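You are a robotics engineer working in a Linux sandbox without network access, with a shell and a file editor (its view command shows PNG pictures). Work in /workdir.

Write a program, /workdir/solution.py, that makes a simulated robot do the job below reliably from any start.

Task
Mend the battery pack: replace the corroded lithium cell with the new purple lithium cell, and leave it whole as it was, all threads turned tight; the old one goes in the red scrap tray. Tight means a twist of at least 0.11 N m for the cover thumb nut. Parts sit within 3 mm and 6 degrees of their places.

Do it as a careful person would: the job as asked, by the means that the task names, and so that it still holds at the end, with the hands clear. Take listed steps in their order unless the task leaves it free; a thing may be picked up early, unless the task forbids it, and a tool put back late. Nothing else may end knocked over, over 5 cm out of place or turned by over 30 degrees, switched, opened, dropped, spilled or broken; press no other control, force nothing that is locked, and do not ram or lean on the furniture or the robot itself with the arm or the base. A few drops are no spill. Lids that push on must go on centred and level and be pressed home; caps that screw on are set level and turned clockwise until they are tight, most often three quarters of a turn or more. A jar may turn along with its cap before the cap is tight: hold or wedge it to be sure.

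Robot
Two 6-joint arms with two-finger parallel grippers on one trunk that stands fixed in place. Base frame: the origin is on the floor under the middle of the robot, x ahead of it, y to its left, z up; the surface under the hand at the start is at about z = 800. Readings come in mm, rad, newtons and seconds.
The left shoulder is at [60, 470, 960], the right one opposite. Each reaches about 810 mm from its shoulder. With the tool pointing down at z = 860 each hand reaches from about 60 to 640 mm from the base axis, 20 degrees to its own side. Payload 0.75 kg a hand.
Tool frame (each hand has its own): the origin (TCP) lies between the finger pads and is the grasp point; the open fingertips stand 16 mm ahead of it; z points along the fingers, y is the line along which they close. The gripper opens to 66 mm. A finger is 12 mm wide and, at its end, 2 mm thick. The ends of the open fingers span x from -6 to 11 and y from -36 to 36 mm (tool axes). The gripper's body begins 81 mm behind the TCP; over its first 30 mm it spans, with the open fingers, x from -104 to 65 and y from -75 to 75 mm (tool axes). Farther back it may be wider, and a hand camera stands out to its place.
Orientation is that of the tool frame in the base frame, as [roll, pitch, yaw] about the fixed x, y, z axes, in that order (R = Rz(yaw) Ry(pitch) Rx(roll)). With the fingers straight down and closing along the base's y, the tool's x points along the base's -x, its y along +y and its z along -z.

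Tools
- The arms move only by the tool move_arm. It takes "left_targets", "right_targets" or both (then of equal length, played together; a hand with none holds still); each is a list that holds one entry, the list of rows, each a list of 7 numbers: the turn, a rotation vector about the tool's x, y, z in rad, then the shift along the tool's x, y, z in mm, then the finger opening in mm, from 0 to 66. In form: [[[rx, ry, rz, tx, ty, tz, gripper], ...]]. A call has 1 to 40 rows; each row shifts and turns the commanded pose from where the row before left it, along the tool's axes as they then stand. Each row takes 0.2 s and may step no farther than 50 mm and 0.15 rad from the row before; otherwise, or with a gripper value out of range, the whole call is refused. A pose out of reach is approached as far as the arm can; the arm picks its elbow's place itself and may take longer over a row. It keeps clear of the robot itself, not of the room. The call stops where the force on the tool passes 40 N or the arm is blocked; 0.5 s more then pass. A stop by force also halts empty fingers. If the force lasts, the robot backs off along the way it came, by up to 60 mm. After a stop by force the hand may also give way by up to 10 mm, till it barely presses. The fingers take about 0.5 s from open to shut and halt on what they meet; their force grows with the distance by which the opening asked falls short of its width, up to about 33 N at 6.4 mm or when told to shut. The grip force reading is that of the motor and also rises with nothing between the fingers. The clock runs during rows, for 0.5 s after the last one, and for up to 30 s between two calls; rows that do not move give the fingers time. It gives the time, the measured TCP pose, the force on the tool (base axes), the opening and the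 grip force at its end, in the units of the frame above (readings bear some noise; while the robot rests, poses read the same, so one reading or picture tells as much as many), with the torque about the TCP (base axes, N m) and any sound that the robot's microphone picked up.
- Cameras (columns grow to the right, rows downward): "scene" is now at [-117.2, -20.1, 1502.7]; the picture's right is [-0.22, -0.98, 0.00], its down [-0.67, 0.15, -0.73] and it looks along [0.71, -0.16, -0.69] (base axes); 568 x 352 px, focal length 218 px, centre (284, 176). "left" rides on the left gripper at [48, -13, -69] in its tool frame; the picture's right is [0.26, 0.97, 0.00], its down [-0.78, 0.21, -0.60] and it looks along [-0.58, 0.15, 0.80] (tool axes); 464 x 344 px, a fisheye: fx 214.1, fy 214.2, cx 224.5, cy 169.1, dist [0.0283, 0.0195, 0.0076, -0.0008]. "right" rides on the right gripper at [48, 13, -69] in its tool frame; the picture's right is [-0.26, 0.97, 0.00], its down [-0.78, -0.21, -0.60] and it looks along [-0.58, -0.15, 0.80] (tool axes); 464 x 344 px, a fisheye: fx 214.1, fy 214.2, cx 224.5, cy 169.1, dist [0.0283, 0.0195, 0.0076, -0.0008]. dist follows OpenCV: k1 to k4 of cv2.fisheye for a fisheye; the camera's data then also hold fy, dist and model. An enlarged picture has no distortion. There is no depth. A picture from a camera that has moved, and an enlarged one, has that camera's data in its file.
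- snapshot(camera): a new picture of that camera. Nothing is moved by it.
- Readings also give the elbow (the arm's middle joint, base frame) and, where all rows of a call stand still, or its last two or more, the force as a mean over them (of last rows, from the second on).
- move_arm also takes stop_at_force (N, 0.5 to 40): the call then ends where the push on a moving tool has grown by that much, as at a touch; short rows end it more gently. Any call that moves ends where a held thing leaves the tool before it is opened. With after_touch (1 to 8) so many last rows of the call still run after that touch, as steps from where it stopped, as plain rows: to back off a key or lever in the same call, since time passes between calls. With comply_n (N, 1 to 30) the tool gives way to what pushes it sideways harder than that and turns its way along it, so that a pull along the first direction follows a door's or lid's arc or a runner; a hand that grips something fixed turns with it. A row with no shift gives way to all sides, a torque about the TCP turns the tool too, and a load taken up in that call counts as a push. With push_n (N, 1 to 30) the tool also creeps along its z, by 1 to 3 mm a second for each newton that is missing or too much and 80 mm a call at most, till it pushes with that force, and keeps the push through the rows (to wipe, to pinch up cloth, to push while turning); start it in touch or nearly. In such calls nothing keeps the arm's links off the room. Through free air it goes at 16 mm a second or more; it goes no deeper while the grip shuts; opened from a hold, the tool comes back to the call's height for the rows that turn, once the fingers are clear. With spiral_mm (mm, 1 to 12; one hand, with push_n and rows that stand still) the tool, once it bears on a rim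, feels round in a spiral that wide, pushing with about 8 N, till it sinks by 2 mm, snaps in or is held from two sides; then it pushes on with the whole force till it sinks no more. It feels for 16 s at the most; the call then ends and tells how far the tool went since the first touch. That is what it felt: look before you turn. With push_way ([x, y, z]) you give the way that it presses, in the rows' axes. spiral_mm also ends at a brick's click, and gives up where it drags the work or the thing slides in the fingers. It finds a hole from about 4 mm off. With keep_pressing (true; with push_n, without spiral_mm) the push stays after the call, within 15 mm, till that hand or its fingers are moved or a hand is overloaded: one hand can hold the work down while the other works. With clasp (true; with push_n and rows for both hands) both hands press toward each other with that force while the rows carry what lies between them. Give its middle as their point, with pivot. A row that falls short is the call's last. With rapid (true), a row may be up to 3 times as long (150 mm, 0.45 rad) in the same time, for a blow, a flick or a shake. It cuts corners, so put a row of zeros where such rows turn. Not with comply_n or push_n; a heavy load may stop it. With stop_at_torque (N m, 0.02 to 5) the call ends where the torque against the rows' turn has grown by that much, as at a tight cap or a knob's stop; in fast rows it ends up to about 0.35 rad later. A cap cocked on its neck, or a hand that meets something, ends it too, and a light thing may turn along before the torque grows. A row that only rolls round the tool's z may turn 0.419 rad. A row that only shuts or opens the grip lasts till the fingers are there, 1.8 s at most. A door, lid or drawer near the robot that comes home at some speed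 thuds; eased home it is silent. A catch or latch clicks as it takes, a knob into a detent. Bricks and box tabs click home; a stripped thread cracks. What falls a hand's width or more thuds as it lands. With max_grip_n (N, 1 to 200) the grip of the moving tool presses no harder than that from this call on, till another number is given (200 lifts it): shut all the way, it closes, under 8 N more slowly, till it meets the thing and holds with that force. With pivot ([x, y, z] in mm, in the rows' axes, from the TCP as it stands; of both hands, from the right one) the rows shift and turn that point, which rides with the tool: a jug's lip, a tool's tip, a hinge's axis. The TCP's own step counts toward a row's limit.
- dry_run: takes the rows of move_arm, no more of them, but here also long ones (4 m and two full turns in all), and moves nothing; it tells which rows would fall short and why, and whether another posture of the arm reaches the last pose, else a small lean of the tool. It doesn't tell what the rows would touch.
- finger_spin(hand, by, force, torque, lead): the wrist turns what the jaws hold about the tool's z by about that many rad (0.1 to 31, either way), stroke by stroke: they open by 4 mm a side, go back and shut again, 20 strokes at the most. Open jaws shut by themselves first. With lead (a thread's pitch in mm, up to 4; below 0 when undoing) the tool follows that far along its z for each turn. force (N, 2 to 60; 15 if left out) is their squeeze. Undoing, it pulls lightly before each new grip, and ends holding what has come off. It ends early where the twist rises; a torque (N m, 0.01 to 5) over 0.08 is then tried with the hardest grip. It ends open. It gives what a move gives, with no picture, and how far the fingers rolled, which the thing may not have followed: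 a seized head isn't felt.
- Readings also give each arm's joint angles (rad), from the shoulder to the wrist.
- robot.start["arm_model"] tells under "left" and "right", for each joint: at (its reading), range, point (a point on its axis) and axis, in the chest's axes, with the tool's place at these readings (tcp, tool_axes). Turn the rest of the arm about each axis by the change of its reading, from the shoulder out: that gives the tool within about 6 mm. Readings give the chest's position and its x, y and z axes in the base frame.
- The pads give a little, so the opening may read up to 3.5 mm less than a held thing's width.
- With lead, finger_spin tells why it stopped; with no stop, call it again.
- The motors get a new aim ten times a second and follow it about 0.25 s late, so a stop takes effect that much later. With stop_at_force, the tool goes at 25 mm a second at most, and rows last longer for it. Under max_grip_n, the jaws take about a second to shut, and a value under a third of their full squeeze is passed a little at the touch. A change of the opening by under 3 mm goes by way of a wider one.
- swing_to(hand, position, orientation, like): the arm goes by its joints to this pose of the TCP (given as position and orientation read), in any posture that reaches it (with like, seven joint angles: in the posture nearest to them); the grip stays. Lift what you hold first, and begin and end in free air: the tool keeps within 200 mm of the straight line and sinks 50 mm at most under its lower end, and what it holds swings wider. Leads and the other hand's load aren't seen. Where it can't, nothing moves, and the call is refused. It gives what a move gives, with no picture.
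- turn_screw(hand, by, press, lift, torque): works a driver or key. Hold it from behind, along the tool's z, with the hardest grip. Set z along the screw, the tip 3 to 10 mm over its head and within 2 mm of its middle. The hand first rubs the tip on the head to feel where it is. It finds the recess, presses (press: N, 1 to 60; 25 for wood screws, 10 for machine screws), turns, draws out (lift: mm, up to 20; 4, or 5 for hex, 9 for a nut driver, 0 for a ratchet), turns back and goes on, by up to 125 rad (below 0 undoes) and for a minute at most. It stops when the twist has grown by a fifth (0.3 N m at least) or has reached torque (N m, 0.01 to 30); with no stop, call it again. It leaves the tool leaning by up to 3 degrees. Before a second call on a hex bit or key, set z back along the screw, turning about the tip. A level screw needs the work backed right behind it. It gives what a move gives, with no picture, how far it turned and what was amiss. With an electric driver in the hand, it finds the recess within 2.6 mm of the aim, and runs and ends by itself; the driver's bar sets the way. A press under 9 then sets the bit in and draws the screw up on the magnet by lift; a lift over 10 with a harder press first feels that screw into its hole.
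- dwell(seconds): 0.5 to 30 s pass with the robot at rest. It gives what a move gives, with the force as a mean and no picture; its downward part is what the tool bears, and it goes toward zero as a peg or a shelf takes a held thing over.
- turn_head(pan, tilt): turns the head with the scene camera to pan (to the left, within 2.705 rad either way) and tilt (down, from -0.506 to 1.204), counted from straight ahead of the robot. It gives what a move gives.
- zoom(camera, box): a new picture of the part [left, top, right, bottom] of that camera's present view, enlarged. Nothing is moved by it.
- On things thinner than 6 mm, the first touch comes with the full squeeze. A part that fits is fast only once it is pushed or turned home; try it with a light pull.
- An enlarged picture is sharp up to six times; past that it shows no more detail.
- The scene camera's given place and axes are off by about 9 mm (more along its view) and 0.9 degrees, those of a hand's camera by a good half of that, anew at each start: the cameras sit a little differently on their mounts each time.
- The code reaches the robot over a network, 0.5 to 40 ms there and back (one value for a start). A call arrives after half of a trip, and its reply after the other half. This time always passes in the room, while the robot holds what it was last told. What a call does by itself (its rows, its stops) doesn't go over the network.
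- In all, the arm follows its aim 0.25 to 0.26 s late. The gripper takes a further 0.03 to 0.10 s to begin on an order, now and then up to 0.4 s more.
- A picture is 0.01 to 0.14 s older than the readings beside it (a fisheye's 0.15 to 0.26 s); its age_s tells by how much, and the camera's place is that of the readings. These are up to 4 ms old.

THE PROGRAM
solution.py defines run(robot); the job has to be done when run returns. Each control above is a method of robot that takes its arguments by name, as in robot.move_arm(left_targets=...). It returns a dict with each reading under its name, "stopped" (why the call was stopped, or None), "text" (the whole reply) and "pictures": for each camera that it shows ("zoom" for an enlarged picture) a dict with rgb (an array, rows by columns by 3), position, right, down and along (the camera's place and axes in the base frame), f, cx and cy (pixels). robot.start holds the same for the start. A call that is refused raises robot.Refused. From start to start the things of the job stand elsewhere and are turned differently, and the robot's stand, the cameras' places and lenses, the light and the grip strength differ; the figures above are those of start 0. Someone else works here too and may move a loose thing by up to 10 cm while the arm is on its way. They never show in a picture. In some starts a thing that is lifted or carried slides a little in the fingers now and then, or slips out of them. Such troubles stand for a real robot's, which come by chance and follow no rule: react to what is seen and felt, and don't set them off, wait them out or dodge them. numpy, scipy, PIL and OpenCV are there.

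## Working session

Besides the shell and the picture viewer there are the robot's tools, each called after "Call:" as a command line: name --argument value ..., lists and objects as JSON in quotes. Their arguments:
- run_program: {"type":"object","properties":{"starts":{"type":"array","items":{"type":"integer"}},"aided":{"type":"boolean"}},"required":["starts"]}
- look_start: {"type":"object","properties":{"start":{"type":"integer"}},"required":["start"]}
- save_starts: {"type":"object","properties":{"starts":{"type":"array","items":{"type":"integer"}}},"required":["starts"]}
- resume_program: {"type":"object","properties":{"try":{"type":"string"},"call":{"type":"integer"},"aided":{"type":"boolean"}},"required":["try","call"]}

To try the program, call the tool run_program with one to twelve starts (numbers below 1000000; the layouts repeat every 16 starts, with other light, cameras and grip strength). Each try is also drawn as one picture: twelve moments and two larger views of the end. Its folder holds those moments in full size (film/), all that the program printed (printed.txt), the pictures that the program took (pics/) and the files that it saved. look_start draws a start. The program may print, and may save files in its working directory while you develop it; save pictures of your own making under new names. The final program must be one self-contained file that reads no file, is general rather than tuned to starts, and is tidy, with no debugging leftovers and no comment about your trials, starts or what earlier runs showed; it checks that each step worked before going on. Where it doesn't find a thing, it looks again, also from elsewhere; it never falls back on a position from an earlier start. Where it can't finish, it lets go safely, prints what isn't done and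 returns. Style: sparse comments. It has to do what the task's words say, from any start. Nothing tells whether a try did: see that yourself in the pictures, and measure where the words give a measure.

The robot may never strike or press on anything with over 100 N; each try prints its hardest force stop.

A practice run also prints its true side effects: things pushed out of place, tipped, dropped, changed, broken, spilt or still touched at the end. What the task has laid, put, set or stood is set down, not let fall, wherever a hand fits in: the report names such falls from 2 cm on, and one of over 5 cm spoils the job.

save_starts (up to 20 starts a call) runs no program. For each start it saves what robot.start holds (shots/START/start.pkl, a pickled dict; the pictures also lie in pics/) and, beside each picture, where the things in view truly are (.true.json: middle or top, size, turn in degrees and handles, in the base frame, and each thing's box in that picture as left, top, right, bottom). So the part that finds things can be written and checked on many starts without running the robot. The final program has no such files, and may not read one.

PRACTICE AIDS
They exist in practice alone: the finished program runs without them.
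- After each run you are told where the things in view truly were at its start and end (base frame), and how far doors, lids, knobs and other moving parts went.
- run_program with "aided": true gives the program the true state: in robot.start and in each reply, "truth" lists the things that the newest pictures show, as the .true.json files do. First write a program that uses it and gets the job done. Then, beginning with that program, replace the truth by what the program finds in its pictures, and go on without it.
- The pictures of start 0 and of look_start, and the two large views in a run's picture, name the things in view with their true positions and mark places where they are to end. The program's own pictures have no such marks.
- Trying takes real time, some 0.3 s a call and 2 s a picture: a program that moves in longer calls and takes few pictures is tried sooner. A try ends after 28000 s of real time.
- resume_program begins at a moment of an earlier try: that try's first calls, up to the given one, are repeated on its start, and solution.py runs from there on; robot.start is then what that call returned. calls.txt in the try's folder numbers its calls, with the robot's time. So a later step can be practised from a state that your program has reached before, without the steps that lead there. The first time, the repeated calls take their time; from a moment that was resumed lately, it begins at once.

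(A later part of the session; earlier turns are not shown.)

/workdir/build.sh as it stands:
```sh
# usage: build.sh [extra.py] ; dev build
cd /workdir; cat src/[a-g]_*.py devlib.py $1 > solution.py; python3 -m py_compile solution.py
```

View /tmp/m.png

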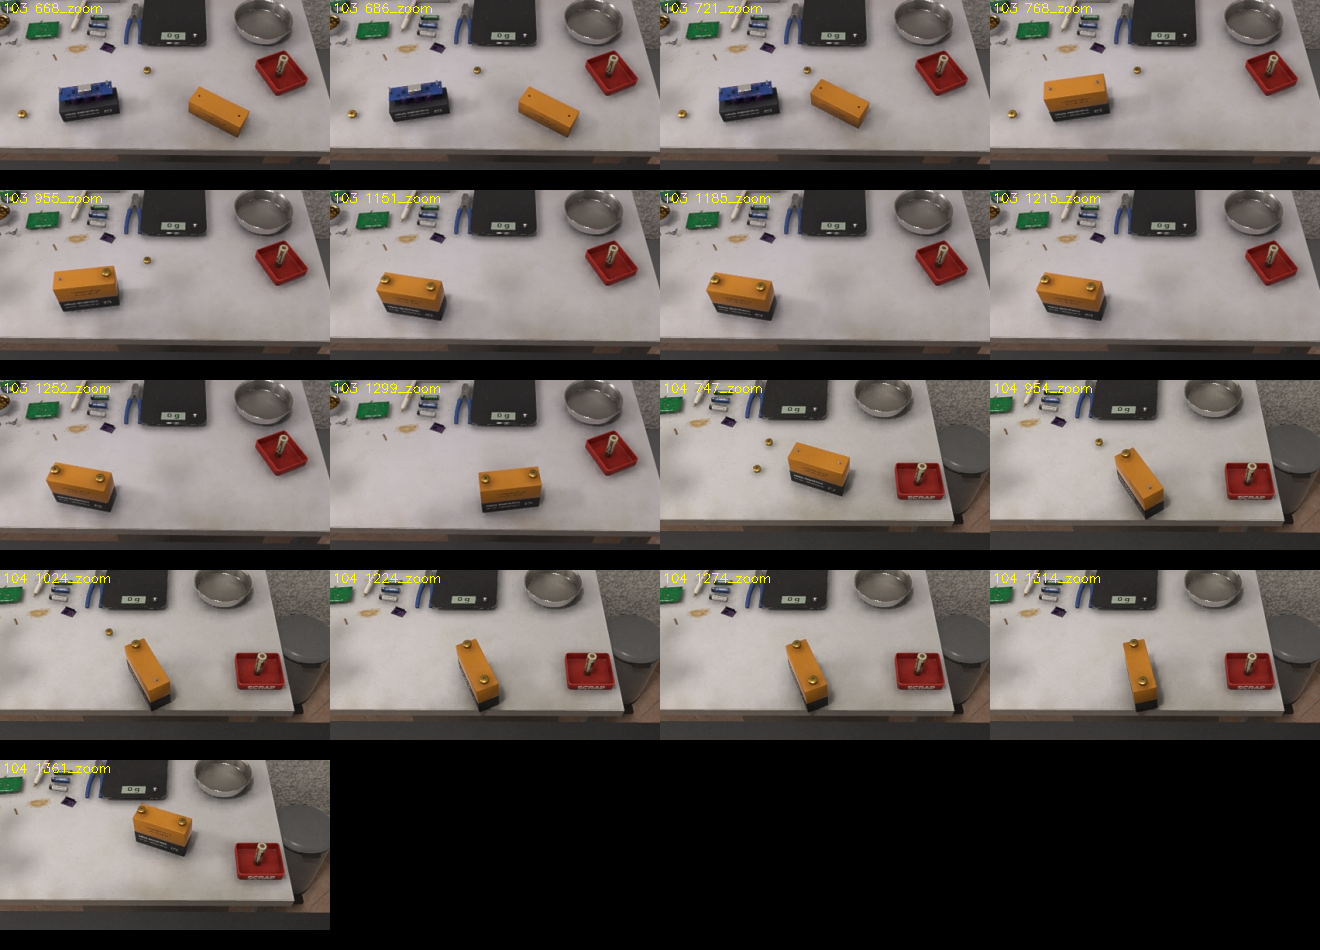

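```bash
cd /workdir && sh build.sh
```

```text
(no output)
```

Call:
run_program --starts '[104,103,106,107,108,109,122,123]'

```text
start 104: the program ran to its end; ended at 1363 s after 1264 calls; force stops 0; side effects: none; picture: runs/061_start104/film.png
truly, at the start (base frame, mm): battery case middle [369.0, 48.0, 849.0], turned -110.0 degrees; purple lithium cell middle [462.0, 64.0, 832.0], turned 10.0 degrees; orange battery cover middle [369.0, 48.0, 865.0], turned -110.0 degrees; cover thumb nut middle [384.0, 92.0, 894.0], turned -110.0 degrees; cover thumb nut middle [353.0, 3.0, 894.0], turned -110.0 degrees; red scrap tray top [310.0, -165.0, 804.0], turned -90.0 degrees; red scrap tray middle [310.0, -165.0, 812.0], turned -90.0 degrees; purple spare board middle [495.0, 295.0, 804.0], turned -113.0 degrees; pliers middle [581.0, 229.0, 807.0], turned 2.0 degrees; silver rechargeable cell middle [540.0, 330.0, 807.0], turned 169.0 degrees; steel parts dish middle [570.0, -100.0, 821.0], turned -90.0 degrees; blue rechargeable cell middle [570.0, 330.0, 807.0], turned 174.0 degrees; parts scale middle [610.0, 130.0, 809.0], turned -90.0 degrees; green rechargeable cell middle [600.0, 330.0, 807.0], turned -180.0 degrees; flux pen middle [604.0, 387.0, 807.0], turned -97.0 degrees; circuit board with a cold joint middle [550.0, 470.0, 806.0], turned -84.0 degrees
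truly, at the end (base frame, mm): battery case middle [368.0, 47.0, 849.0], turned -110.0 degrees; orange battery cover middle [369.0, 48.0, 865.0], turned -110.0 degrees; cover thumb nut middle [385.0, 91.0, 894.0], turned -24.0 degrees; cover thumb nut middle [352.0, 3.0, 894.0], turned -177.0 degrees; corroded lithium cell middle [311.0, -164.0, 836.0], turned -88.0 degrees; red scrap tray top [310.0, -164.0, 804.0], turned -90.0 degrees; red scrap tray middle [310.0, -164.0, 812.0], turned -90.0 degrees; purple spare board middle [495.0, 295.0, 804.0], turned -113.0 degrees; wing nut middle [508.0, 535.0, 807.0], turned -50.0 degrees; silver rechargeable cell middle [540.0, 330.0, 807.0], turned 169.0 degrees; large washer middle [503.0, 575.0, 801.0], turned -10.0 degrees; circuit board with a cold joint middle [550.0, 470.0, 806.0], turned -84.0 degrees; blue rechargeable cell middle [570.0, 330.0, 807.0], turned 174.0 degrees
truly, parts that move: parts scale tare button slides from 0 (shut) to 2 (open) mm: -0 at the start, -0 to -0 on the way, -0 at the end; charger spring contact slides from 0 (shut) to 4 (open) mm: -0 at the start, -0 to -0 on the way, -0 at the end; top drawer unit drawer slides from 0 (shut) to 455 (open) mm: 0 at the start, 0 to 0 on the way, 0 at the end
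tightening thumb nut 1: the pack is not where it was
done

start 103: the program ran to its end; ended at 1350 s after 1205 calls; force stops 0; side effects: none; picture: runs/061_start103/film.png
truly, at the start (base frame, mm): battery case middle [289.0, 10.0, 849.0], turned -80.0 degrees; purple lithium cell middle [441.0, -70.0, 832.0], turned 52.0 degrees; orange battery cover middle [289.0, 10.0, 865.0], turned -80.0 degrees; cover thumb nut middle [281.0, 56.0, 894.0], turned -80.0 degrees; cover thumb nut middle [297.0, -36.0, 894.0], turned -80.0 degrees; red scrap tray top [414.0, -226.0, 804.0], turned 24.0 degrees; red scrap tray middle [414.0, -226.0, 812.0], turned 24.0 degrees; parts scale tare button middle [524.0, -25.0, 819.0], slid to -0.0 (shut 0.0, open 2.0); purple spare board middle [495.0, 195.0, 804.0], turned -113.0 degrees; steel parts dish middle [570.0, -200.0, 821.0], turned -90.0 degrees; silver rechargeable cell middle [540.0, 230.0, 807.0], turned 169.0 degrees; pliers middle [581.0, 129.0, 807.0], turned 2.0 degrees; blue rechargeable cell middle [570.0, 230.0, 807.0], turned 174.0 degrees
truly, at the end (base frame, mm): battery case middle [289.0, 11.0, 849.0], turned -82.0 degrees; orange battery cover middle [290.0, 10.0, 865.0], turned -82.0 degrees; cover thumb nut middle [282.0, 57.0, 894.0], turned 37.0 degrees; cover thumb nut middle [295.0, -36.0, 894.0], turned -105.0 degrees; corroded lithium cell middle [414.0, -227.0, 836.0], turned -98.0 degrees; red scrap tray top [414.0, -226.0, 804.0], turned 24.0 degrees; red scrap tray middle [414.0, -226.0, 812.0], turned 24.0 degrees; wing nut middle [508.0, 435.0, 807.0], turned -50.0 degrees; large nut middle [488.0, 510.0, 803.0], turned -90.0 degrees; large washer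 middle [503.0, 475.0, 801.0], turned -10.0 degrees; circuit board with a cold joint middle [550.0, 370.0, 806.0], turned -84.0 degrees; brass wool tip cleaner middle [560.0, 485.0, 814.0], turned -90.0 degrees; purple spare board middle [495.0, 195.0, 804.0], turned -113.0 degrees; silver rechargeable cell middle [540.0, 230.0, 807.0], turned 169.0 degrees; blue rechargeable cell middle [570.0, 230.0, 807.0], turned 174.0 degrees
truly, parts that move: parts scale tare button slides from 0 (shut) to 2 (open) mm: -0 at the start, -0 to -0 on the way, -0 at the end; charger spring contact slides from 0 (shut) to 4 (open) mm: -0 at the start, -0 to -0 on the way, -0 at the end; top drawer unit drawer slides from 0 (shut) to 455 (open) mm: 0 at the start, 0 to 0 on the way, 0 at the end
putting back the cover: the cover was not where the hand could take it
done

start 106: the program ran to its end; ended at 1338 s after 1172 calls; force stops 0; side effects: none; picture: runs/061_start106/film.png
truly, at the start (base frame, mm): battery case middle [444.0, -121.0, 849.0], turned -89.0 degrees; purple lithium cell middle [325.0, -87.0, 832.0], turned -143.0 degrees; orange battery cover middle [444.0, -121.0, 865.0], turned -89.0 degrees; cover thumb nut middle [443.0, -74.0, 894.0], turned -89.0 degrees; cover thumb nut middle [446.0, -168.0, 894.0], turned -89.0 degrees; red scrap tray top [293.0, -205.0, 804.0], turned 88.0 degrees; parts scale tare button middle [524.0, -25.0, 819.0], slid to -0.0 (shut 0.0, open 2.0); purple spare board middle [495.0, 195.0, 804.0], turned -113.0 degrees; pliers middle [581.0, 129.0, 807.0], turned 2.0 degrees; parts scale middle [610.0, 30.0, 809.0], turned -90.0 degrees; silver rechargeable cell middle [540.0, 230.0, 807.0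], turned 169.0 degrees; red scrap tray middle [293.0, -205.0, 812.0], turned 88.0 degrees; blue rechargeable cell middle [570.0, 230.0, 807.0], turned 174.0 degrees; green rechargeable cell middle [600.0, 230.0, 807.0], turned -180.0 degrees; steel parts dish middle [570.0, -200.0, 821.0], turned -90.0 degrees; flux pen middle [604.0, 287.0, 807.0], turned -97.0 degrees
truly, at the end (base frame, mm): battery case middle [444.0, -120.0, 849.0], turned -89.0 degrees; blue contact board middle [444.0, -121.0, 878.0], turned -89.0 degrees; orange battery cover middle [444.0, -121.0, 865.0], turned -89.0 degrees; cover thumb nut middle [443.0, -73.0, 894.0], turned 81.0 degrees; cover thumb nut middle [445.0, -167.0, 894.0], turned 111.0 degrees; corroded lithium cell middle [291.0, -201.0, 836.0], turned -59.0 degrees; red scrap tray top [294.0, -205.0, 804.0], turned 88.0 degrees; red scrap tray middle [294.0, -205.0, 812.0], turned 88.0 degrees; wing nut middle [508.0, 435.0, 807.0], turned -50.0 degrees; large nut middle [488.0, 510.0, 803.0], turned -90.0 degrees; large washer middle [503.0, 475.0, 801.0], turned -10.0 degrees; circuit board with a cold joint middle [550.0, 370.0, 806.0], turned -84.0 degrees; brass wool tip cleaner middle [560.0, 485.0, 814.0], turned -90.0 degrees; purple spare board middle [495.0, 195.0, 804.0], turned -113.0 degrees; silver rechargeable cell middle [540.0, 230.0, 807.0], turned 169.0 degrees; blue rechargeable cell middle [570.0, 230.0, 807.0], turned 174.0 degrees
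truly, parts that move: parts scale tare button slides from 0 (shut) to 2 (open) mm: -0 at the start, -0 to -0 on the way, -0 at the end; top drawer unit drawer slides from 0 (shut) to 455 (open) mm: 0 at the start, 0 to 0 on the way, 0 at the end
tightening thumb nut 2: thumb nut 2 is not where it was
done

start 107: the program ran to its end; ended at 1094 s after 1001 calls; force stops 0; side effects: none; picture: runs/061_start107/film.png
truly, at the start (base frame, mm): battery case middle [300.0, 198.0, 849.0], turned -79.0 degrees; purple lithium cell middle [269.0, 76.0, 832.0], turned 1.0 degrees; orange battery cover middle [300.0, 198.0, 865.0], turned -79.0 degrees; cover thumb nut middle [291.0, 244.0, 894.0], turned -79.0 degrees; cover thumb nut middle [309.0, 151.0, 894.0], turned -79.0 degrees; red scrap tray top [322.0, -53.0, 804.0], turned 148.0 degrees; red scrap tray middle [322.0, -53.0, 812.0], turned 148.0 degrees; parts scale tare button middle [524.0, 125.0, 819.0], slid to -0.0 (shut 0.0, open 2.0); purple spare board middle [495.0, 345.0, 804.0], turned -113.0 degrees; circuit board with a cold joint middle [550.0, 520.0, 806.0], turned -84.0 degrees; silver rechargeable cell middle [540.0, 380.0, 807.0], turned 169.0 degrees; steel parts dish middle [570.0, -50.0, 821.0], turned -90.0 degrees; blue rechargeable cell middle [570.0, 380.0, 807.0], turned 174.0 degrees; brass wool tip cleaner middle [560.0, 635.0, 814.0], turned -90.0 degrees; flux pen middle [604.0, 437.0, 807.0], turned -97.0 degrees; green rechargeable cell middle [600.0, 380.0, 807.0], turned -180.0 degrees
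truly, at the end (base frame, mm): battery case middle [296.0, 203.0, 849.0], turned -80.0 degrees; blue contact board middle [296.0, 203.0, 878.0], turned -81.0 degrees; orange battery cover middle [297.0, 202.0, 865.0], turned -80.0 degrees; cover thumb nut middle [288.0, 249.0, 894.0], turned 124.0 degrees; cover thumb nut middle [304.0, 157.0, 894.0], turned -2.0 degrees; corroded lithium cell middle [321.0, -49.0, 836.0], turned -68.0 degrees; red scrap tray top [322.0, -53.0, 804.0], turned 148.0 degrees; purple spare board middle [495.0, 345.0, 804.0], turned -113.0 degrees; silver rechargeable cell middle [540.0, 380.0, 807.0], turned 169.0 degrees; blue rechargeable cell middle [570.0, 380.0, 807.0], turned 174.0 degrees; circuit board with a cold joint middle [550.0, 520.0, 806.0], turned -84.0 degrees; pliers middle [581.0, 279.0, 807.0], turned 2.0 degrees; green rechargeable cell middle [600.0, 380.0, 807.0], turned -180.0 degrees; red scrap tray middle [322.0, -53.0, 812.0], turned 148.0 degrees; flux pen middle [604.0, 437.0, 807.0], turned -97.0 degrees
truly, parts that move: parts scale tare button slides from 0 (shut) to 2 (open) mm: -0 at the start, -0 to -0 on the way, -0 at the end; top drawer unit drawer slides from 0 (shut) to 455 (open) mm: 0 at the start, 0 to 0 on the way, 0 at the end
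done

start 108: the program ran to its end; ended at 1453 s after 1325 calls; force stops 0; side effects: none; picture: runs/061_start108/film.png
truly, at the start (base frame, mm): battery case middle [322.0, 161.0, 849.0], turned -95.0 degrees; purple lithium cell middle [413.0, 71.0, 832.0], turned 27.0 degrees; orange battery cover middle [322.0, 161.0, 865.0], turned -95.0 degrees; cover thumb nut middle [326.0, 208.0, 894.0], turned -95.0 degrees; cover thumb nut middle [318.0, 114.0, 894.0], turned -95.0 degrees; red scrap tray top [319.0, -94.0, 804.0], turned 25.0 degrees; red scrap tray middle [319.0, -94.0, 812.0], turned 25.0 degrees; steel parts dish middle [570.0, -100.0, 821.0], turned -90.0 degrees; parts scale middle [610.0, 130.0, 809.0], turned -90.0 degrees; pliers middle [581.0, 229.0, 807.0], turned 2.0 degrees; purple spare board middle [495.0, 295.0, 804.0], turned -113.0 degrees; silver rechargeable cell middle [540.0, 330.0, 807.0], turned 169.0 degrees; blue rechargeable cell middle [570.0, 330.0, 807.0], turned 174.0 degrees
truly, at the end (base frame, mm): battery case middle [323.0, 163.0, 849.0], turned -95.0 degrees; orange battery cover middle [322.0, 163.0, 865.0], turned -95.0 degrees; cover thumb nut middle [327.0, 210.0, 894.0], turned 44.0 degrees; cover thumb nut middle [319.0, 116.0, 894.0], turned 135.0 degrees; corroded lithium cell middle [324.0, -99.0, 836.0], turned -145.0 degrees; red scrap tray top [319.0, -94.0, 804.0], turned 25.0 degrees; purple spare board middle [495.0, 295.0, 804.0], turned -113.0 degrees; wing nut middle [508.0, 535.0, 807.0], turned -50.0 degrees; silver rechargeable cell middle [540.0, 330.0, 807.0], turned 169.0 degrees; red scrap tray middle [319.0, -94.0, 812.0], turned 25.0 degrees; circuit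 board with a cold joint middle [550.0, 470.0, 806.0], turned -84.0 degrees; large washer middle [503.0, 575.0, 801.0], turned -10.0 degrees; blue rechargeable cell middle [570.0, 330.0, 807.0], turned 174.0 degrees; brass wool tip cleaner middle [560.0, 585.0, 814.0], turned -90.0 degrees; green rechargeable cell middle [600.0, 330.0, 807.0], turned -180.0 degrees
truly, parts that move: parts scale tare button slides from 0 (shut) to 2 (open) mm: -0 at the start, -0 to -0 on the way, -0 at the end; top drawer unit drawer slides from 0 (shut) to 455 (open) mm: 0 at the start, 0 to 0 on the way, 0 at the end; heat dial turns from -125 (shut) to 125 (open) degrees: -125 at the start, -125 to -125 on the way, -125 at the end
putting the corroded cell in the scrap tray: the corroded cell left the fingers
putting back the cover: the cover was not where the hand could take it
putting back the cover: the cover is not where it was
putting back the cover: neither hand can move the cover
putting back the cover: the cover was not where the hand could take it
putting back the cover: the cover was not where the hand could take it
done

start 109: the program ran to its end; ended at 1174 s after 1058 calls; force stops 0; side effects: none; picture: runs/061_start109/film.png
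truly, at the start (base frame, mm): battery case middle [447.0, 150.0, 849.0], turned -45.0 degrees; purple lithium cell middle [497.0, -59.0, 832.0], turned 101.0 degrees; orange battery cover middle [447.0, 150.0, 865.0], turned -45.0 degrees; cover thumb nut middle [414.0, 183.0, 894.0], turned -45.0 degrees; red scrap tray top [383.0, -60.0, 804.0], turned 121.0 degrees; red scrap tray middle [383.0, -60.0, 812.0], turned 121.0 degrees; purple spare board middle [545.0, 295.0, 804.0], turned -113.0 degrees; silver rechargeable cell middle [590.0, 330.0, 807.0], turned 169.0 degrees; pliers middle [631.0, 229.0, 807.0], turned 2.0 degrees; blue rechargeable cell middle [620.0, 330.0, 807.0], turned 174.0 degrees; parts scale middle [660.0, 130.0, 809.0], turned -90.0 degrees; green rechargeable cell middle [650.0, 330.0, 807.0], turned -180.0 degrees; flux pen middle [654.0, 387.0, 807.0], turned -97.0 degrees; circuit board with a cold joint middle [600.0, 470.0, 806.0], turned -84.0 degrees; steel parts dish middle [620.0, -100.0, 821.0], turned -90.0 degrees
truly, at the end (base frame, mm): battery case middle [425.0, 153.0, 849.0], turned -57.0 degrees; purple lithium cell middle [412.0, 173.0, 838.0], turned -57.0 degrees; blue contact board middle [425.0, 153.0, 878.0], turned -57.0 degrees; orange battery cover middle [425.0, 152.0, 865.0], turned -57.0 degrees; cover thumb nut middle [399.0, 192.0, 894.0], turned -170.0 degrees; cover thumb nut middle [451.0, 113.0, 894.0], turned -100.0 degrees; corroded lithium cell middle [380.0, -64.0, 836.0], turned -69.0 degrees; red scrap tray top [384.0, -61.0, 804.0], turned 121.0 degrees; purple spare board middle [545.0, 295.0, 804.0], turned -113.0 degrees; wing nut middle [558.0, 535.0, 807.0], turned -50.0 degrees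; silver rechargeable cell middle [590.0, 330.0, 807.0], turned 169.0 degrees; red scrap tray middle [384.0, -61.0, 812.0], turned 121.0 degrees; circuit board with a cold joint middle [600.0, 470.0, 806.0], turned -84.0 degrees
truly, parts that move: parts scale tare button slides from 0 (shut) to 2 (open) mm: -0 at the start, -0 to -0 on the way, -0 at the end; charger spring contact slides from 0 (shut) to 4 (open) mm: -0 at the start, -0 to -0 on the way, -0 at the end; fume fan switch turns from -10 (shut) to 10 (open) degrees: -10 at the start, -10 to -10 on the way, -10 at the end; top drawer unit drawer slides from 0 (shut) to 455 (open) mm: 0 at the start, 0 to 0 on the way, 0 at the end
taking off thumb nut 2: thumb nut 2 left the fingers
done

start 122: the program ran to its end; ended at 1358 s after 1230 calls; force stops 0; side effects: none; picture: runs/061_start122/film.png
truly, at the start (base frame, mm): battery case middle [444.0, -121.0, 849.0], turned -89.0 degrees; purple lithium cell middle [325.0, -87.0, 832.0], turned -143.0 degrees; orange battery cover middle [444.0, -121.0, 865.0], turned -89.0 degrees; cover thumb nut middle [446.0, -168.0, 894.0], turned -89.0 degrees; red scrap tray top [293.0, -205.0, 804.0], turned 88.0 degrees; red scrap tray middle [293.0, -205.0, 812.0], turned 88.0 degrees; parts scale tare button middle [524.0, -25.0, 819.0], slid to -0.0 (shut 0.0, open 2.0); purple spare board middle [495.0, 195.0, 804.0], turned -113.0 degrees; pliers middle [581.0, 129.0, 807.0], turned 2.0 degrees; parts scale middle [610.0, 30.0, 809.0], turned -90.0 degrees; silver rechargeable cell middle [540.0, 230.0, 807.0], turned 169.0 degrees; blue rechargeable cell middle [570.0, 230.0, 807.0], turned 174.0 degrees; steel parts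 dish middle [570.0, -200.0, 821.0], turned -90.0 degrees; green rechargeable cell middle [600.0, 230.0, 807.0], turned 180.0 degrees
truly, at the end (base frame, mm): battery case middle [445.0, -121.0, 849.0], turned -89.0 degrees; blue contact board middle [445.0, -121.0, 878.0], turned -89.0 degrees; orange battery cover middle [445.0, -122.0, 865.0], turned -88.0 degrees; cover thumb nut middle [444.0, -74.0, 894.0], turned 68.0 degrees; cover thumb nut middle [446.0, -168.0, 894.0], turned -127.0 degrees; corroded lithium cell middle [289.0, -204.0, 836.0], turned -90.0 degrees; red scrap tray top [292.0, -206.0, 804.0], turned 88.0 degrees; red scrap tray middle [292.0, -206.0, 812.0], turned 88.0 degrees; wing nut middle [508.0, 435.0, 807.0], turned -50.0 degrees; large nut middle [488.0, 510.0, 803.0], turned -90.0 degrees; large washer middle [503.0, 475.0, 801.0], turned -10.0 degrees; circuit board with a cold joint middle [550.0, 370.0, 806.0], turned -84.0 degrees; purple spare board middle [495.0, 195.0, 804.0], turned -113.0 degrees; brass wool tip cleaner middle [560.0, 485.0, 814.0], turned -90.0 degrees; silver rechargeable cell middle [540.0, 230.0, 807.0], turned 169.0 degrees; blue rechargeable cell middle [570.0, 230.0, 807.0], turned 174.0 degrees
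truly, parts that move: parts scale tare button slides from 0 (shut) to 2 (open) mm: -0 at the start, -0 to -0 on the way, -0 at the end
done

start 123: the program ran to its end; ended at 1164 s after 1065 calls; force stops 0; side effects: none; picture: runs/061_start123/film.png
truly, at the start (base frame, mm): battery case middle [300.0, 198.0, 849.0], turned -79.0 degrees; purple lithium cell middle [269.0, 76.0, 832.0], turned 1.0 degrees; orange battery cover middle [300.0, 198.0, 865.0], turned -79.0 degrees; cover thumb nut middle [291.0, 244.0, 894.0], turned -79.0 degrees; cover thumb nut middle [309.0, 151.0, 894.0], turned -79.0 degrees; red scrap tray top [322.0, -53.0, 804.0], turned 148.0 degrees; red scrap tray middle [322.0, -53.0, 812.0], turned 148.0 degrees; steel parts dish middle [570.0, -50.0, 821.0], turned -90.0 degrees; purple spare board middle [495.0, 345.0, 804.0], turned -113.0 degrees; silver rechargeable cell middle [540.0, 380.0, 807.0], turned 169.0 degrees; parts scale middle [610.0, 180.0, 809.0], turned -90.0 degrees; blue rechargeable cell middle [570.0, 380.0, 807.0], turned 174.0 degrees; pliers middle [581.0, 279.0, 807.0], turned 2.0 degrees
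truly, at the end (base frame, mm): battery case middle [299.0, 202.0, 849.0], turned -80.0 degrees; orange battery cover middle [300.0, 202.0, 865.0], turned -80.0 degrees; cover thumb nut middle [291.0, 249.0, 894.0], turned 123.0 degrees; cover thumb nut middle [308.0, 156.0, 894.0], turned -29.0 degrees; corroded lithium cell middle [316.0, -50.0, 836.0], turned -69.0 degrees; red scrap tray top [322.0, -54.0, 804.0], turned 148.0 degrees; purple spare board middle [495.0, 345.0, 804.0], turned -113.0 degrees; silver rechargeable cell middle [540.0, 380.0, 807.0], turned 169.0 degrees; blue rechargeable cell middle [570.0, 380.0, 807.0], turned 174.0 degrees; circuit board with a cold joint middle [550.0, 520.0, 806.0], turned -84.0 degrees; pliers middle [581.0, 279.0, 807.0], turned 2.0 degrees; green rechargeable cell middle [600.0, 380.0, 807.0], turned 180.0 degrees; red scrap tray middle [322.0, -54.0, 812.0], turned 148.0 degrees; flux pen middle [605.0, 437.0, 807.0], turned -97.0 degrees
truly, parts that move: parts scale tare button slides from 0 (shut) to 2 (open) mm: -0 at the start, -0 to -0 on the way, -0 at the end; top drawer unit drawer slides from 0 (shut) to 455 (open) mm: 0 at the start, 0 to 0 on the way, 0 at the end
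putting back the contact board: the contact board is not where it was
done
```

```bash
cd /workdir && cp old/final_060.py solution.py; for d in runs/061_*; do echo "== $d"; awk '/== tightening thumb nut 1/{p=1} p' $d/log.txt | grep -a "== \| do z\|TROUBLE\|watch share\|sight left the pack" | awk '/watch/ {n=split($0,a," "); if (a[n]>2.5||a[n]<-2.5) print; next} / do z/ {if ($0 ~ / [0-4]\.[0-9]:| -[0-9]\.[0-9]:/) print; next} /sight/ {print $1,$(NF>0?3:3),$0 ~ /yaw/ ? substr($0,index($0,"["),36) : ""; next} /TROUBLE/ {print}' | cut -c1-200; done
```

```text
== runs/061_start103
855.2 sight [309.7 207.7 800.1] yaw -68.1 tilt 0
1030.9 #899    do z 2.0 op 15.9 F 19 free 0.030 tight p15 5.8:0.03 5.4:-0.05 5.1:0.00 4.7:0.03 4.4:-0.06 4.0:-0.01 3.7:0.04 3.3:0.07 3.3:0.11 3.2:0.13 3.1:0.15 3.0:0.17
1048.9 sight [309.6 207.6 799.9] yaw -70.1 tilt 0
1224.8 #1083    do z 3.7 op 15.7 F 12 free 0.030 tight p11 5.1:-0.05 4.7:0.03 4.4:0.05 4.0:0.06 3.7:0.06 3.3:-0.07 3.0:0.17 2.9:0.12
1227.2 #1087    watch share 0.98 [-2.56 -0.92  0.01] -2.8
1239.0 sight [304.6 208.1 799.5] yaw -73.9 tilt 0
1255.8 #1116    do z 6.1 op 15.9 F 17 free 0.030 tight p11 -0.1:0.04 -0.2:0.15 -0.2:0.22
1273.2 sight [304.4 208.1 800.1] yaw -74.0 tilt 0
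1289.9 #1149    do z 3.8 op 15.9 F 14 free 0.030 tight p11 -0.1:0.01 -0.2:0.16 -0.2:0.20
1306.7 sight [303.2 208.8 799.9] yaw -74.4 tilt 0
1312.7 sight [303.1 208.8 800.1] yaw -74.4 tilt 0
1345.1 sight [286.7   6.8 799.7] yaw -81.3 share 
== runs/061_start104
764.7 sight [337.7  50.1 800. ] yaw 73.2 share [
 959.5 #868    do z 0.8 op 15.8 F 21 free 0.030 slid p15 5.4:0.04 5.1:0.00 4.7:0.02 4.4:-0.02 4.0:0.02 3.7:0.02 3.3:0.02 3.0:0.07 2.9:0.10 2.8:0.10 2.8:0.14 2.7:0.14
 966.5 #875    watch share 0.29 [-28.42  22.24   0.11] -42.1
 966.5 #875 TROUBLE tightening thumb nut 1 the pack is not where it was 
981.5 sight [304.8  64.5 798.4] yaw 53.0 share [
996.6 sight [302.8  70.6 800.4] yaw 31.5 share [
1008.9 #913    do z 4.7 op 16.2 F 18 free 0.030 tight p11 2.4:0.21
1025.8 sight [302.5  71.3 800.2] yaw 30.8 share [
1205.7 #1108    do z 2.9 op 15.8 F 23 free 0.030 None p15 6.3:0.03 5.9:0.03 5.6:-0.03 5.2:0.00 4.9:0.00 4.5:0.01 4.2:0.02 3.8:0.02 3.5:0.08 3.4:0.08 3.3:0.12 3.2:0.14
1225.3 #1130    do z 3.2 op 15.8 F 14 free 0.030 tight p11 2.9:0.22
1243.2 sight [301.7  70.2 800.2] yaw 29.5 share [
1262.5 #1166    do z 3.3 op 15.8 F 17 free 0.030 tight p11 -0.1:-0.08 -0.2:0.02 -0.3:0.18 -0.4:0.17
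1264.8 #1170    watch share 0.99 [-2.33  2.65  0.02] -4.1
1279.7 sight [299.6  73.  800.3] yaw 25.5 share [
1301.4 #1209    do z 2.1 op 15.8 F 14 free 0.030 tight p11 -0.1:0.05 -0.2:-0.07 -0.3:-0.07 -0.4:0.09 -0.4:0.23
1318.6 sight [299.5  73.4 800.4] yaw 25.0 share [
1324.3 sight [299.5  73.4 800.4] yaw 25.0 share [
1355.3 sight [388.1  44.9 799.5] yaw 70.1 share [
== runs/061_start106
772.1 sight [289.8  52.6 799.9] yaw -80.0 share 
 951.0 #821    do z 3.0 op 15.7 F 22 free 0.035 tight p13 6.1:-0.03 5.8:0.02 5.4:-0.02 5.1:0.00 4.7:-0.02 4.4:-0.04 4.0:0.04 3.7:0.04 3.3:0.11 3.2:0.09 3.2:0.14 3.1:0.16
970.5 sight [288.1  53.1 799.8] yaw -81.6 share 
 983.4 #847 TROUBLE tightening thumb nut 2 thumb nut 2 is not where it was 
999.9 sight [288.   53.4 799.8] yaw -81.7 share 
1174.9 #1026    do z 3.2 op 15.7 F 15 free 0.030 tight p11 5.0:-0.04 4.6:0.00 4.3:-0.01 3.9:0.02 3.6:0.06 3.2:0.16 3.2:0.17
1191.4 sight [287.   55.5 799.6] yaw -81.8 share 
1206.2 #1056    do z 2.3 op 15.9 F 18 free 0.030 tight p11 -0.1:0.15 -0.2:0.17
1224.9 sight [286.7  55.7 800. ] yaw -82.4 share 
1246.8 #1095    do z 1.2 op 15.7 F 15 free 0.030 slid p11 -0.1:0.12 -0.2:0.07 -0.3:0.06 -0.4:0.01 -0.7:0.14
1262.0 #1114    do z 4.7 op 15.9 F 13 free 0.030 tight p9 -1.0:0.18 -1.1:0.10
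1264.7 #1118    watch share 0.99 [-16.5   -0.33  -0.01] -18.7
1280.5 sight [268.4  55.5 800.2] yaw -103.0 share
== runs/061_start107
633.4 sight [297.1 204.2 800.3] yaw -76.6 share 
 813.2 #729    do z 2.8 op 15.7 F 18 free 0.030 tight p13 5.1:-0.01 4.7:-0.04 4.4:0.05 4.0:0.06 3.9:0.05 3.9:0.07 3.8:0.07 3.7:0.04 3.6:0.11 3.5:0.16 3.4:0.11 3.3:0.21
830.5 sight [294.4 204.2 800.1] yaw -78.6 share 
1004.9 #915    do z 3.3 op 15.7 F 9 free 0.030 tight p11 5.1:-0.03 4.8:-0.02 4.4:0.00 4.1:0.00 3.8:0.08 3.7:0.05 3.6:0.04 3.2:0.05 2.9:0.21
1019.0 sight [294.  206.2 800.3] yaw -78.4 share 
1034.8 #947    do z 4.9 op 16.2 F 15 free 0.030 tight p11 -0.1:0.17 -0.2:0.24
1051.9 sight [294.  206.3 800.4] yaw -78.4 share 
1070.9 #983    do z 3.1 op 15.9 F 10 free 0.030 tight p11 -0.1:-0.05 -0.2:0.04 -0.3:0.14 -0.4:0.15
1087.5 sight [292.8 206.2 800.6] yaw -79.8 share 
== runs/061_start108
929.6 sight [323.3 163.7 800.2] yaw 84.3 share [
1112.1 #982    do z 3.5 op 15.6 F 19 free 0.053 tight p13 5.4:0.02 5.0:0.05 4.7:-0.01 4.4:0.01 4.0:0.01 3.7:-0.00 3.3:0.10 3.2:0.11 3.1:0.17 3.1:0.14
1114.4 #986    watch share 1.00 [-19.61   3.55  -0.05] -20.6
1126.0 sight [301.5 171.1 800.4] yaw 64.4 share [
1235.4 #1106    watch share 0.98 [-2.04  0.37 -0.03] -3.0
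1301.8 #1175    do z 3.9 op 15.8 F 17 free 0.043 None p13 6.2:0.02 5.8:-0.01 5.5:-0.00 5.1:0.04 4.8:0.02 4.4:0.04 4.1:0.02 3.7:0.05 3.4:0.05 3.0:0.08 3.0:0.11 2.9:0.12
1315.0 #1189    do z 4.6 op 15.8 F 16 free 0.043 tight p11 2.6:0.22
1332.0 sight [296.1 171.2 800.3] yaw 55.3 share [
1356.0 #1231    do z 2.3 op 15.8 F 11 free 0.043 tight p11 -0.1:0.07 -0.2:0.06 -0.3:0.03 -0.4:-0.02 -0.7:0.16 -0.8:0.17
1358.3 #1235    watch share 1.00 [-9.01  5.67 -0.07] -10.6
1371.5 sight [287.  176.  800.6] yaw 45.0 share [
1393.1 #1270    do z 3.5 op 15.8 F 10 free 0.043 tight p11 -0.1:0.13 -0.2:0.07 -0.3:-0.00 -0.4:0.00 -0.7:0.22
1395.5 #1274    watch share 0.85 [ 3.11 -5.58  0.02] -8.7
1409.1 sight [290.1 171.  800.3] yaw 36.4 share [
1415.1 sight [290.1 171.2 800.7] yaw 36.4 share [
1445.7 sight [325.7 162.9 800.2] yaw 84.5 share [
== runs/061_start109
713.7 sight [442.9 173.2 800.3] yaw -44.7 share 
 887.3 #782    do z 1.9 op 15.9 F 20 free 0.030 tight p13 6.1:0.00 5.8:0.03 5.4:-0.02 5.1:0.01 4.7:-0.02 4.4:0.00 4.0:0.01 3.7:0.04 3.3:0.11 3.3:0.14 3.2:0.13 3.1:0.20
905.2 sight [440.8 173.3 800.3] yaw -45.3 share 
 969.3 #860    watch share 1.00 [-4.87 -2.23  0.08] -5.3
1086.9 #977    do z 3.6 op 15.7 F 22 free 0.030 tight p13 4.6:-0.02 4.3:0.01 3.9:-0.05 3.6:0.01 3.2:0.06 2.9:0.12 2.8:0.09 2.7:0.17 2.7:0.16
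1102.1 sight [430.1 169.1 800.1] yaw -54.7 share 
1120.8 #1013    do z 3.1 op 15.7 F 18 free 0.030 tight p11 -0.1:-0.05 -0.2:0.10 -0.3:0.18 -0.3:0.26
1137.6 sight [430.1 169.5 799.9] yaw -54.7 share 
1149.6 #1040    do z 4.1 op 15.9 F 15 free 0.030 tight p11 -0.1:0.25
1167.4 sight [429.1 168.8 800.2] yaw -56.2 share 
== runs/061_start122
780.4 sight [313.5  65.9 799.9] yaw -73.7 share 
 950.5 #832    do z 0.6 op 15.9 F 20 free 0.030 slid p13 5.8:-0.06 5.4:-0.01 5.1:-0.03 4.7:-0.02 4.4:-0.01 4.0:-0.01 3.7:0.05 3.3:0.05 3.0:0.11 2.9:0.11 2.8:0.10 2.8:0.17
 957.5 #838    watch share 1.00 [12.07  1.85 -0.06] -13.1
 970.1 #854    do z 3.7 op 15.9 F 12 free 0.030 tight p9 2.4:0.08 2.4:0.17 2.3:0.22
987.6 sight [323.2  70.1 800. ] yaw -89.3 share 
1058.2 #940    watch share 1.00 [2.14 1.07 0.02] 2.7
1180.8 #1061    do z -0.3 op 15.9 F 28 free 0.030 slid p17 5.2:-0.08 4.8:-0.01 4.5:0.01 4.1:-0.01 3.8:-0.02 3.4:0.06 3.3:0.11 3.3:0.12 3.2:0.12 3.1:0.11 3.0:0.00
1195.1 #1078    do z 4.7 op 15.6 F 13 free 0.030 tight p9 2.7:0.17 2.6:0.23
1197.5 #1082    watch share 1.00 [-9.09 -0.5   0.01] -10.1
1212.6 sight [316.8  76.2 800. ] yaw -94.1 share 
1239.7 #1124    do z 1.8 op 15.9 F 15 free 0.030 tight p11 -0.1:0.09 -0.2:0.06 -0.3:-0.00 -0.6:0.21
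1257.3 sight [317.   76.2 800. ] yaw -94.3 share 
1284.7 #1170    do z 1.8 op 15.9 F 20 free 0.030 tight p13 -0.1:0.03 -0.2:-0.05 -0.3:-0.07 -0.4:0.11 -0.5:0.09 -0.6:0.16 -0.6:0.20
1287.0 #1174    watch share 1.00 [-9.04  1.01  0.07] -9.9
1301.6 sight [307.8  77.2 800. ] yaw -104.0 share
== runs/061_start123
646.5 sight [293.6 205.8 799.8] yaw -77.5 share 
 821.3 #722    do z 2.9 op 15.7 F 14 free 0.030 tight p11 6.5:0.03 6.1:-0.08 5.8:-0.02 5.4:0.01 5.1:0.01 4.7:-0.04 4.4:0.06 4.0:-0.02 3.7:0.00 3.4:0.05 3.0:0.16 2.9:0.16
838.7 sight [289.8 206.7 799.6] yaw -80.3 share 
1026.1 #923    do z 3.2 op 15.7 F 13 free 0.030 tight p11 5.2:-0.02 4.9:0.01 4.5:0.03 4.2:0.06 3.8:0.04 3.5:0.11 3.4:0.02 3.3:-0.02 2.9:0.16 2.8:0.17
1028.5 #927    watch share 1.00 [-6.75  0.38  0.02] -7.9
1040.2 sight [276.4 215.5 799.8] yaw -91.2 share 
1064.9 #966    do z 2.9 op 15.7 F 14 free 0.030 tight p11 -0.1:0.08 -0.2:0.05 -0.3:-0.09 -0.6:0.19 -0.7:0.29
1081.2 sight [276.8 215.4 799.9] yaw -91.3 share 
1105.8 #1009    do z 3.5 op 15.7 F 10 free 0.030 tight p11 -0.1:0.07 -0.2:-0.02 -0.3:-0.04 -0.6:0.18 -0.7:0.25
1108.2 #1013    watch share 1.00 [-5.34  1.81  0.1 ] -6.7
1121.4 sight [271.3 217.3 799.8] yaw -98.0 share 
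1127.4 sight [271.3 217.4 800.2] yaw -98.0 share 
1157.9 sight [292.7 208.2 799.8] yaw -79.2 share 
```

```bash
cd /workdir && cmp solution.py old/final_060.py && echo same && ls runs | tail -25 && wc -l solution.py && grep -n "range(6)" -n solution.py
```

```text
same
055_start9
056_start9
057_start0
058_start0
059_start0
060_start100
060_start102
060_start103
060_start104
060_start105
060_start110
060_start111
060_start117
060_start96
060_start97
060_start98
060_start99
061_start103
061_start104
061_start106
061_start107
061_start108
061_start109
061_start122
061_start123
1885 solution.py
1118:        yaws = [0.0] if kind.round else np.arange(6) * np.pi / 6
1876:                       for tries in range(6)):
```

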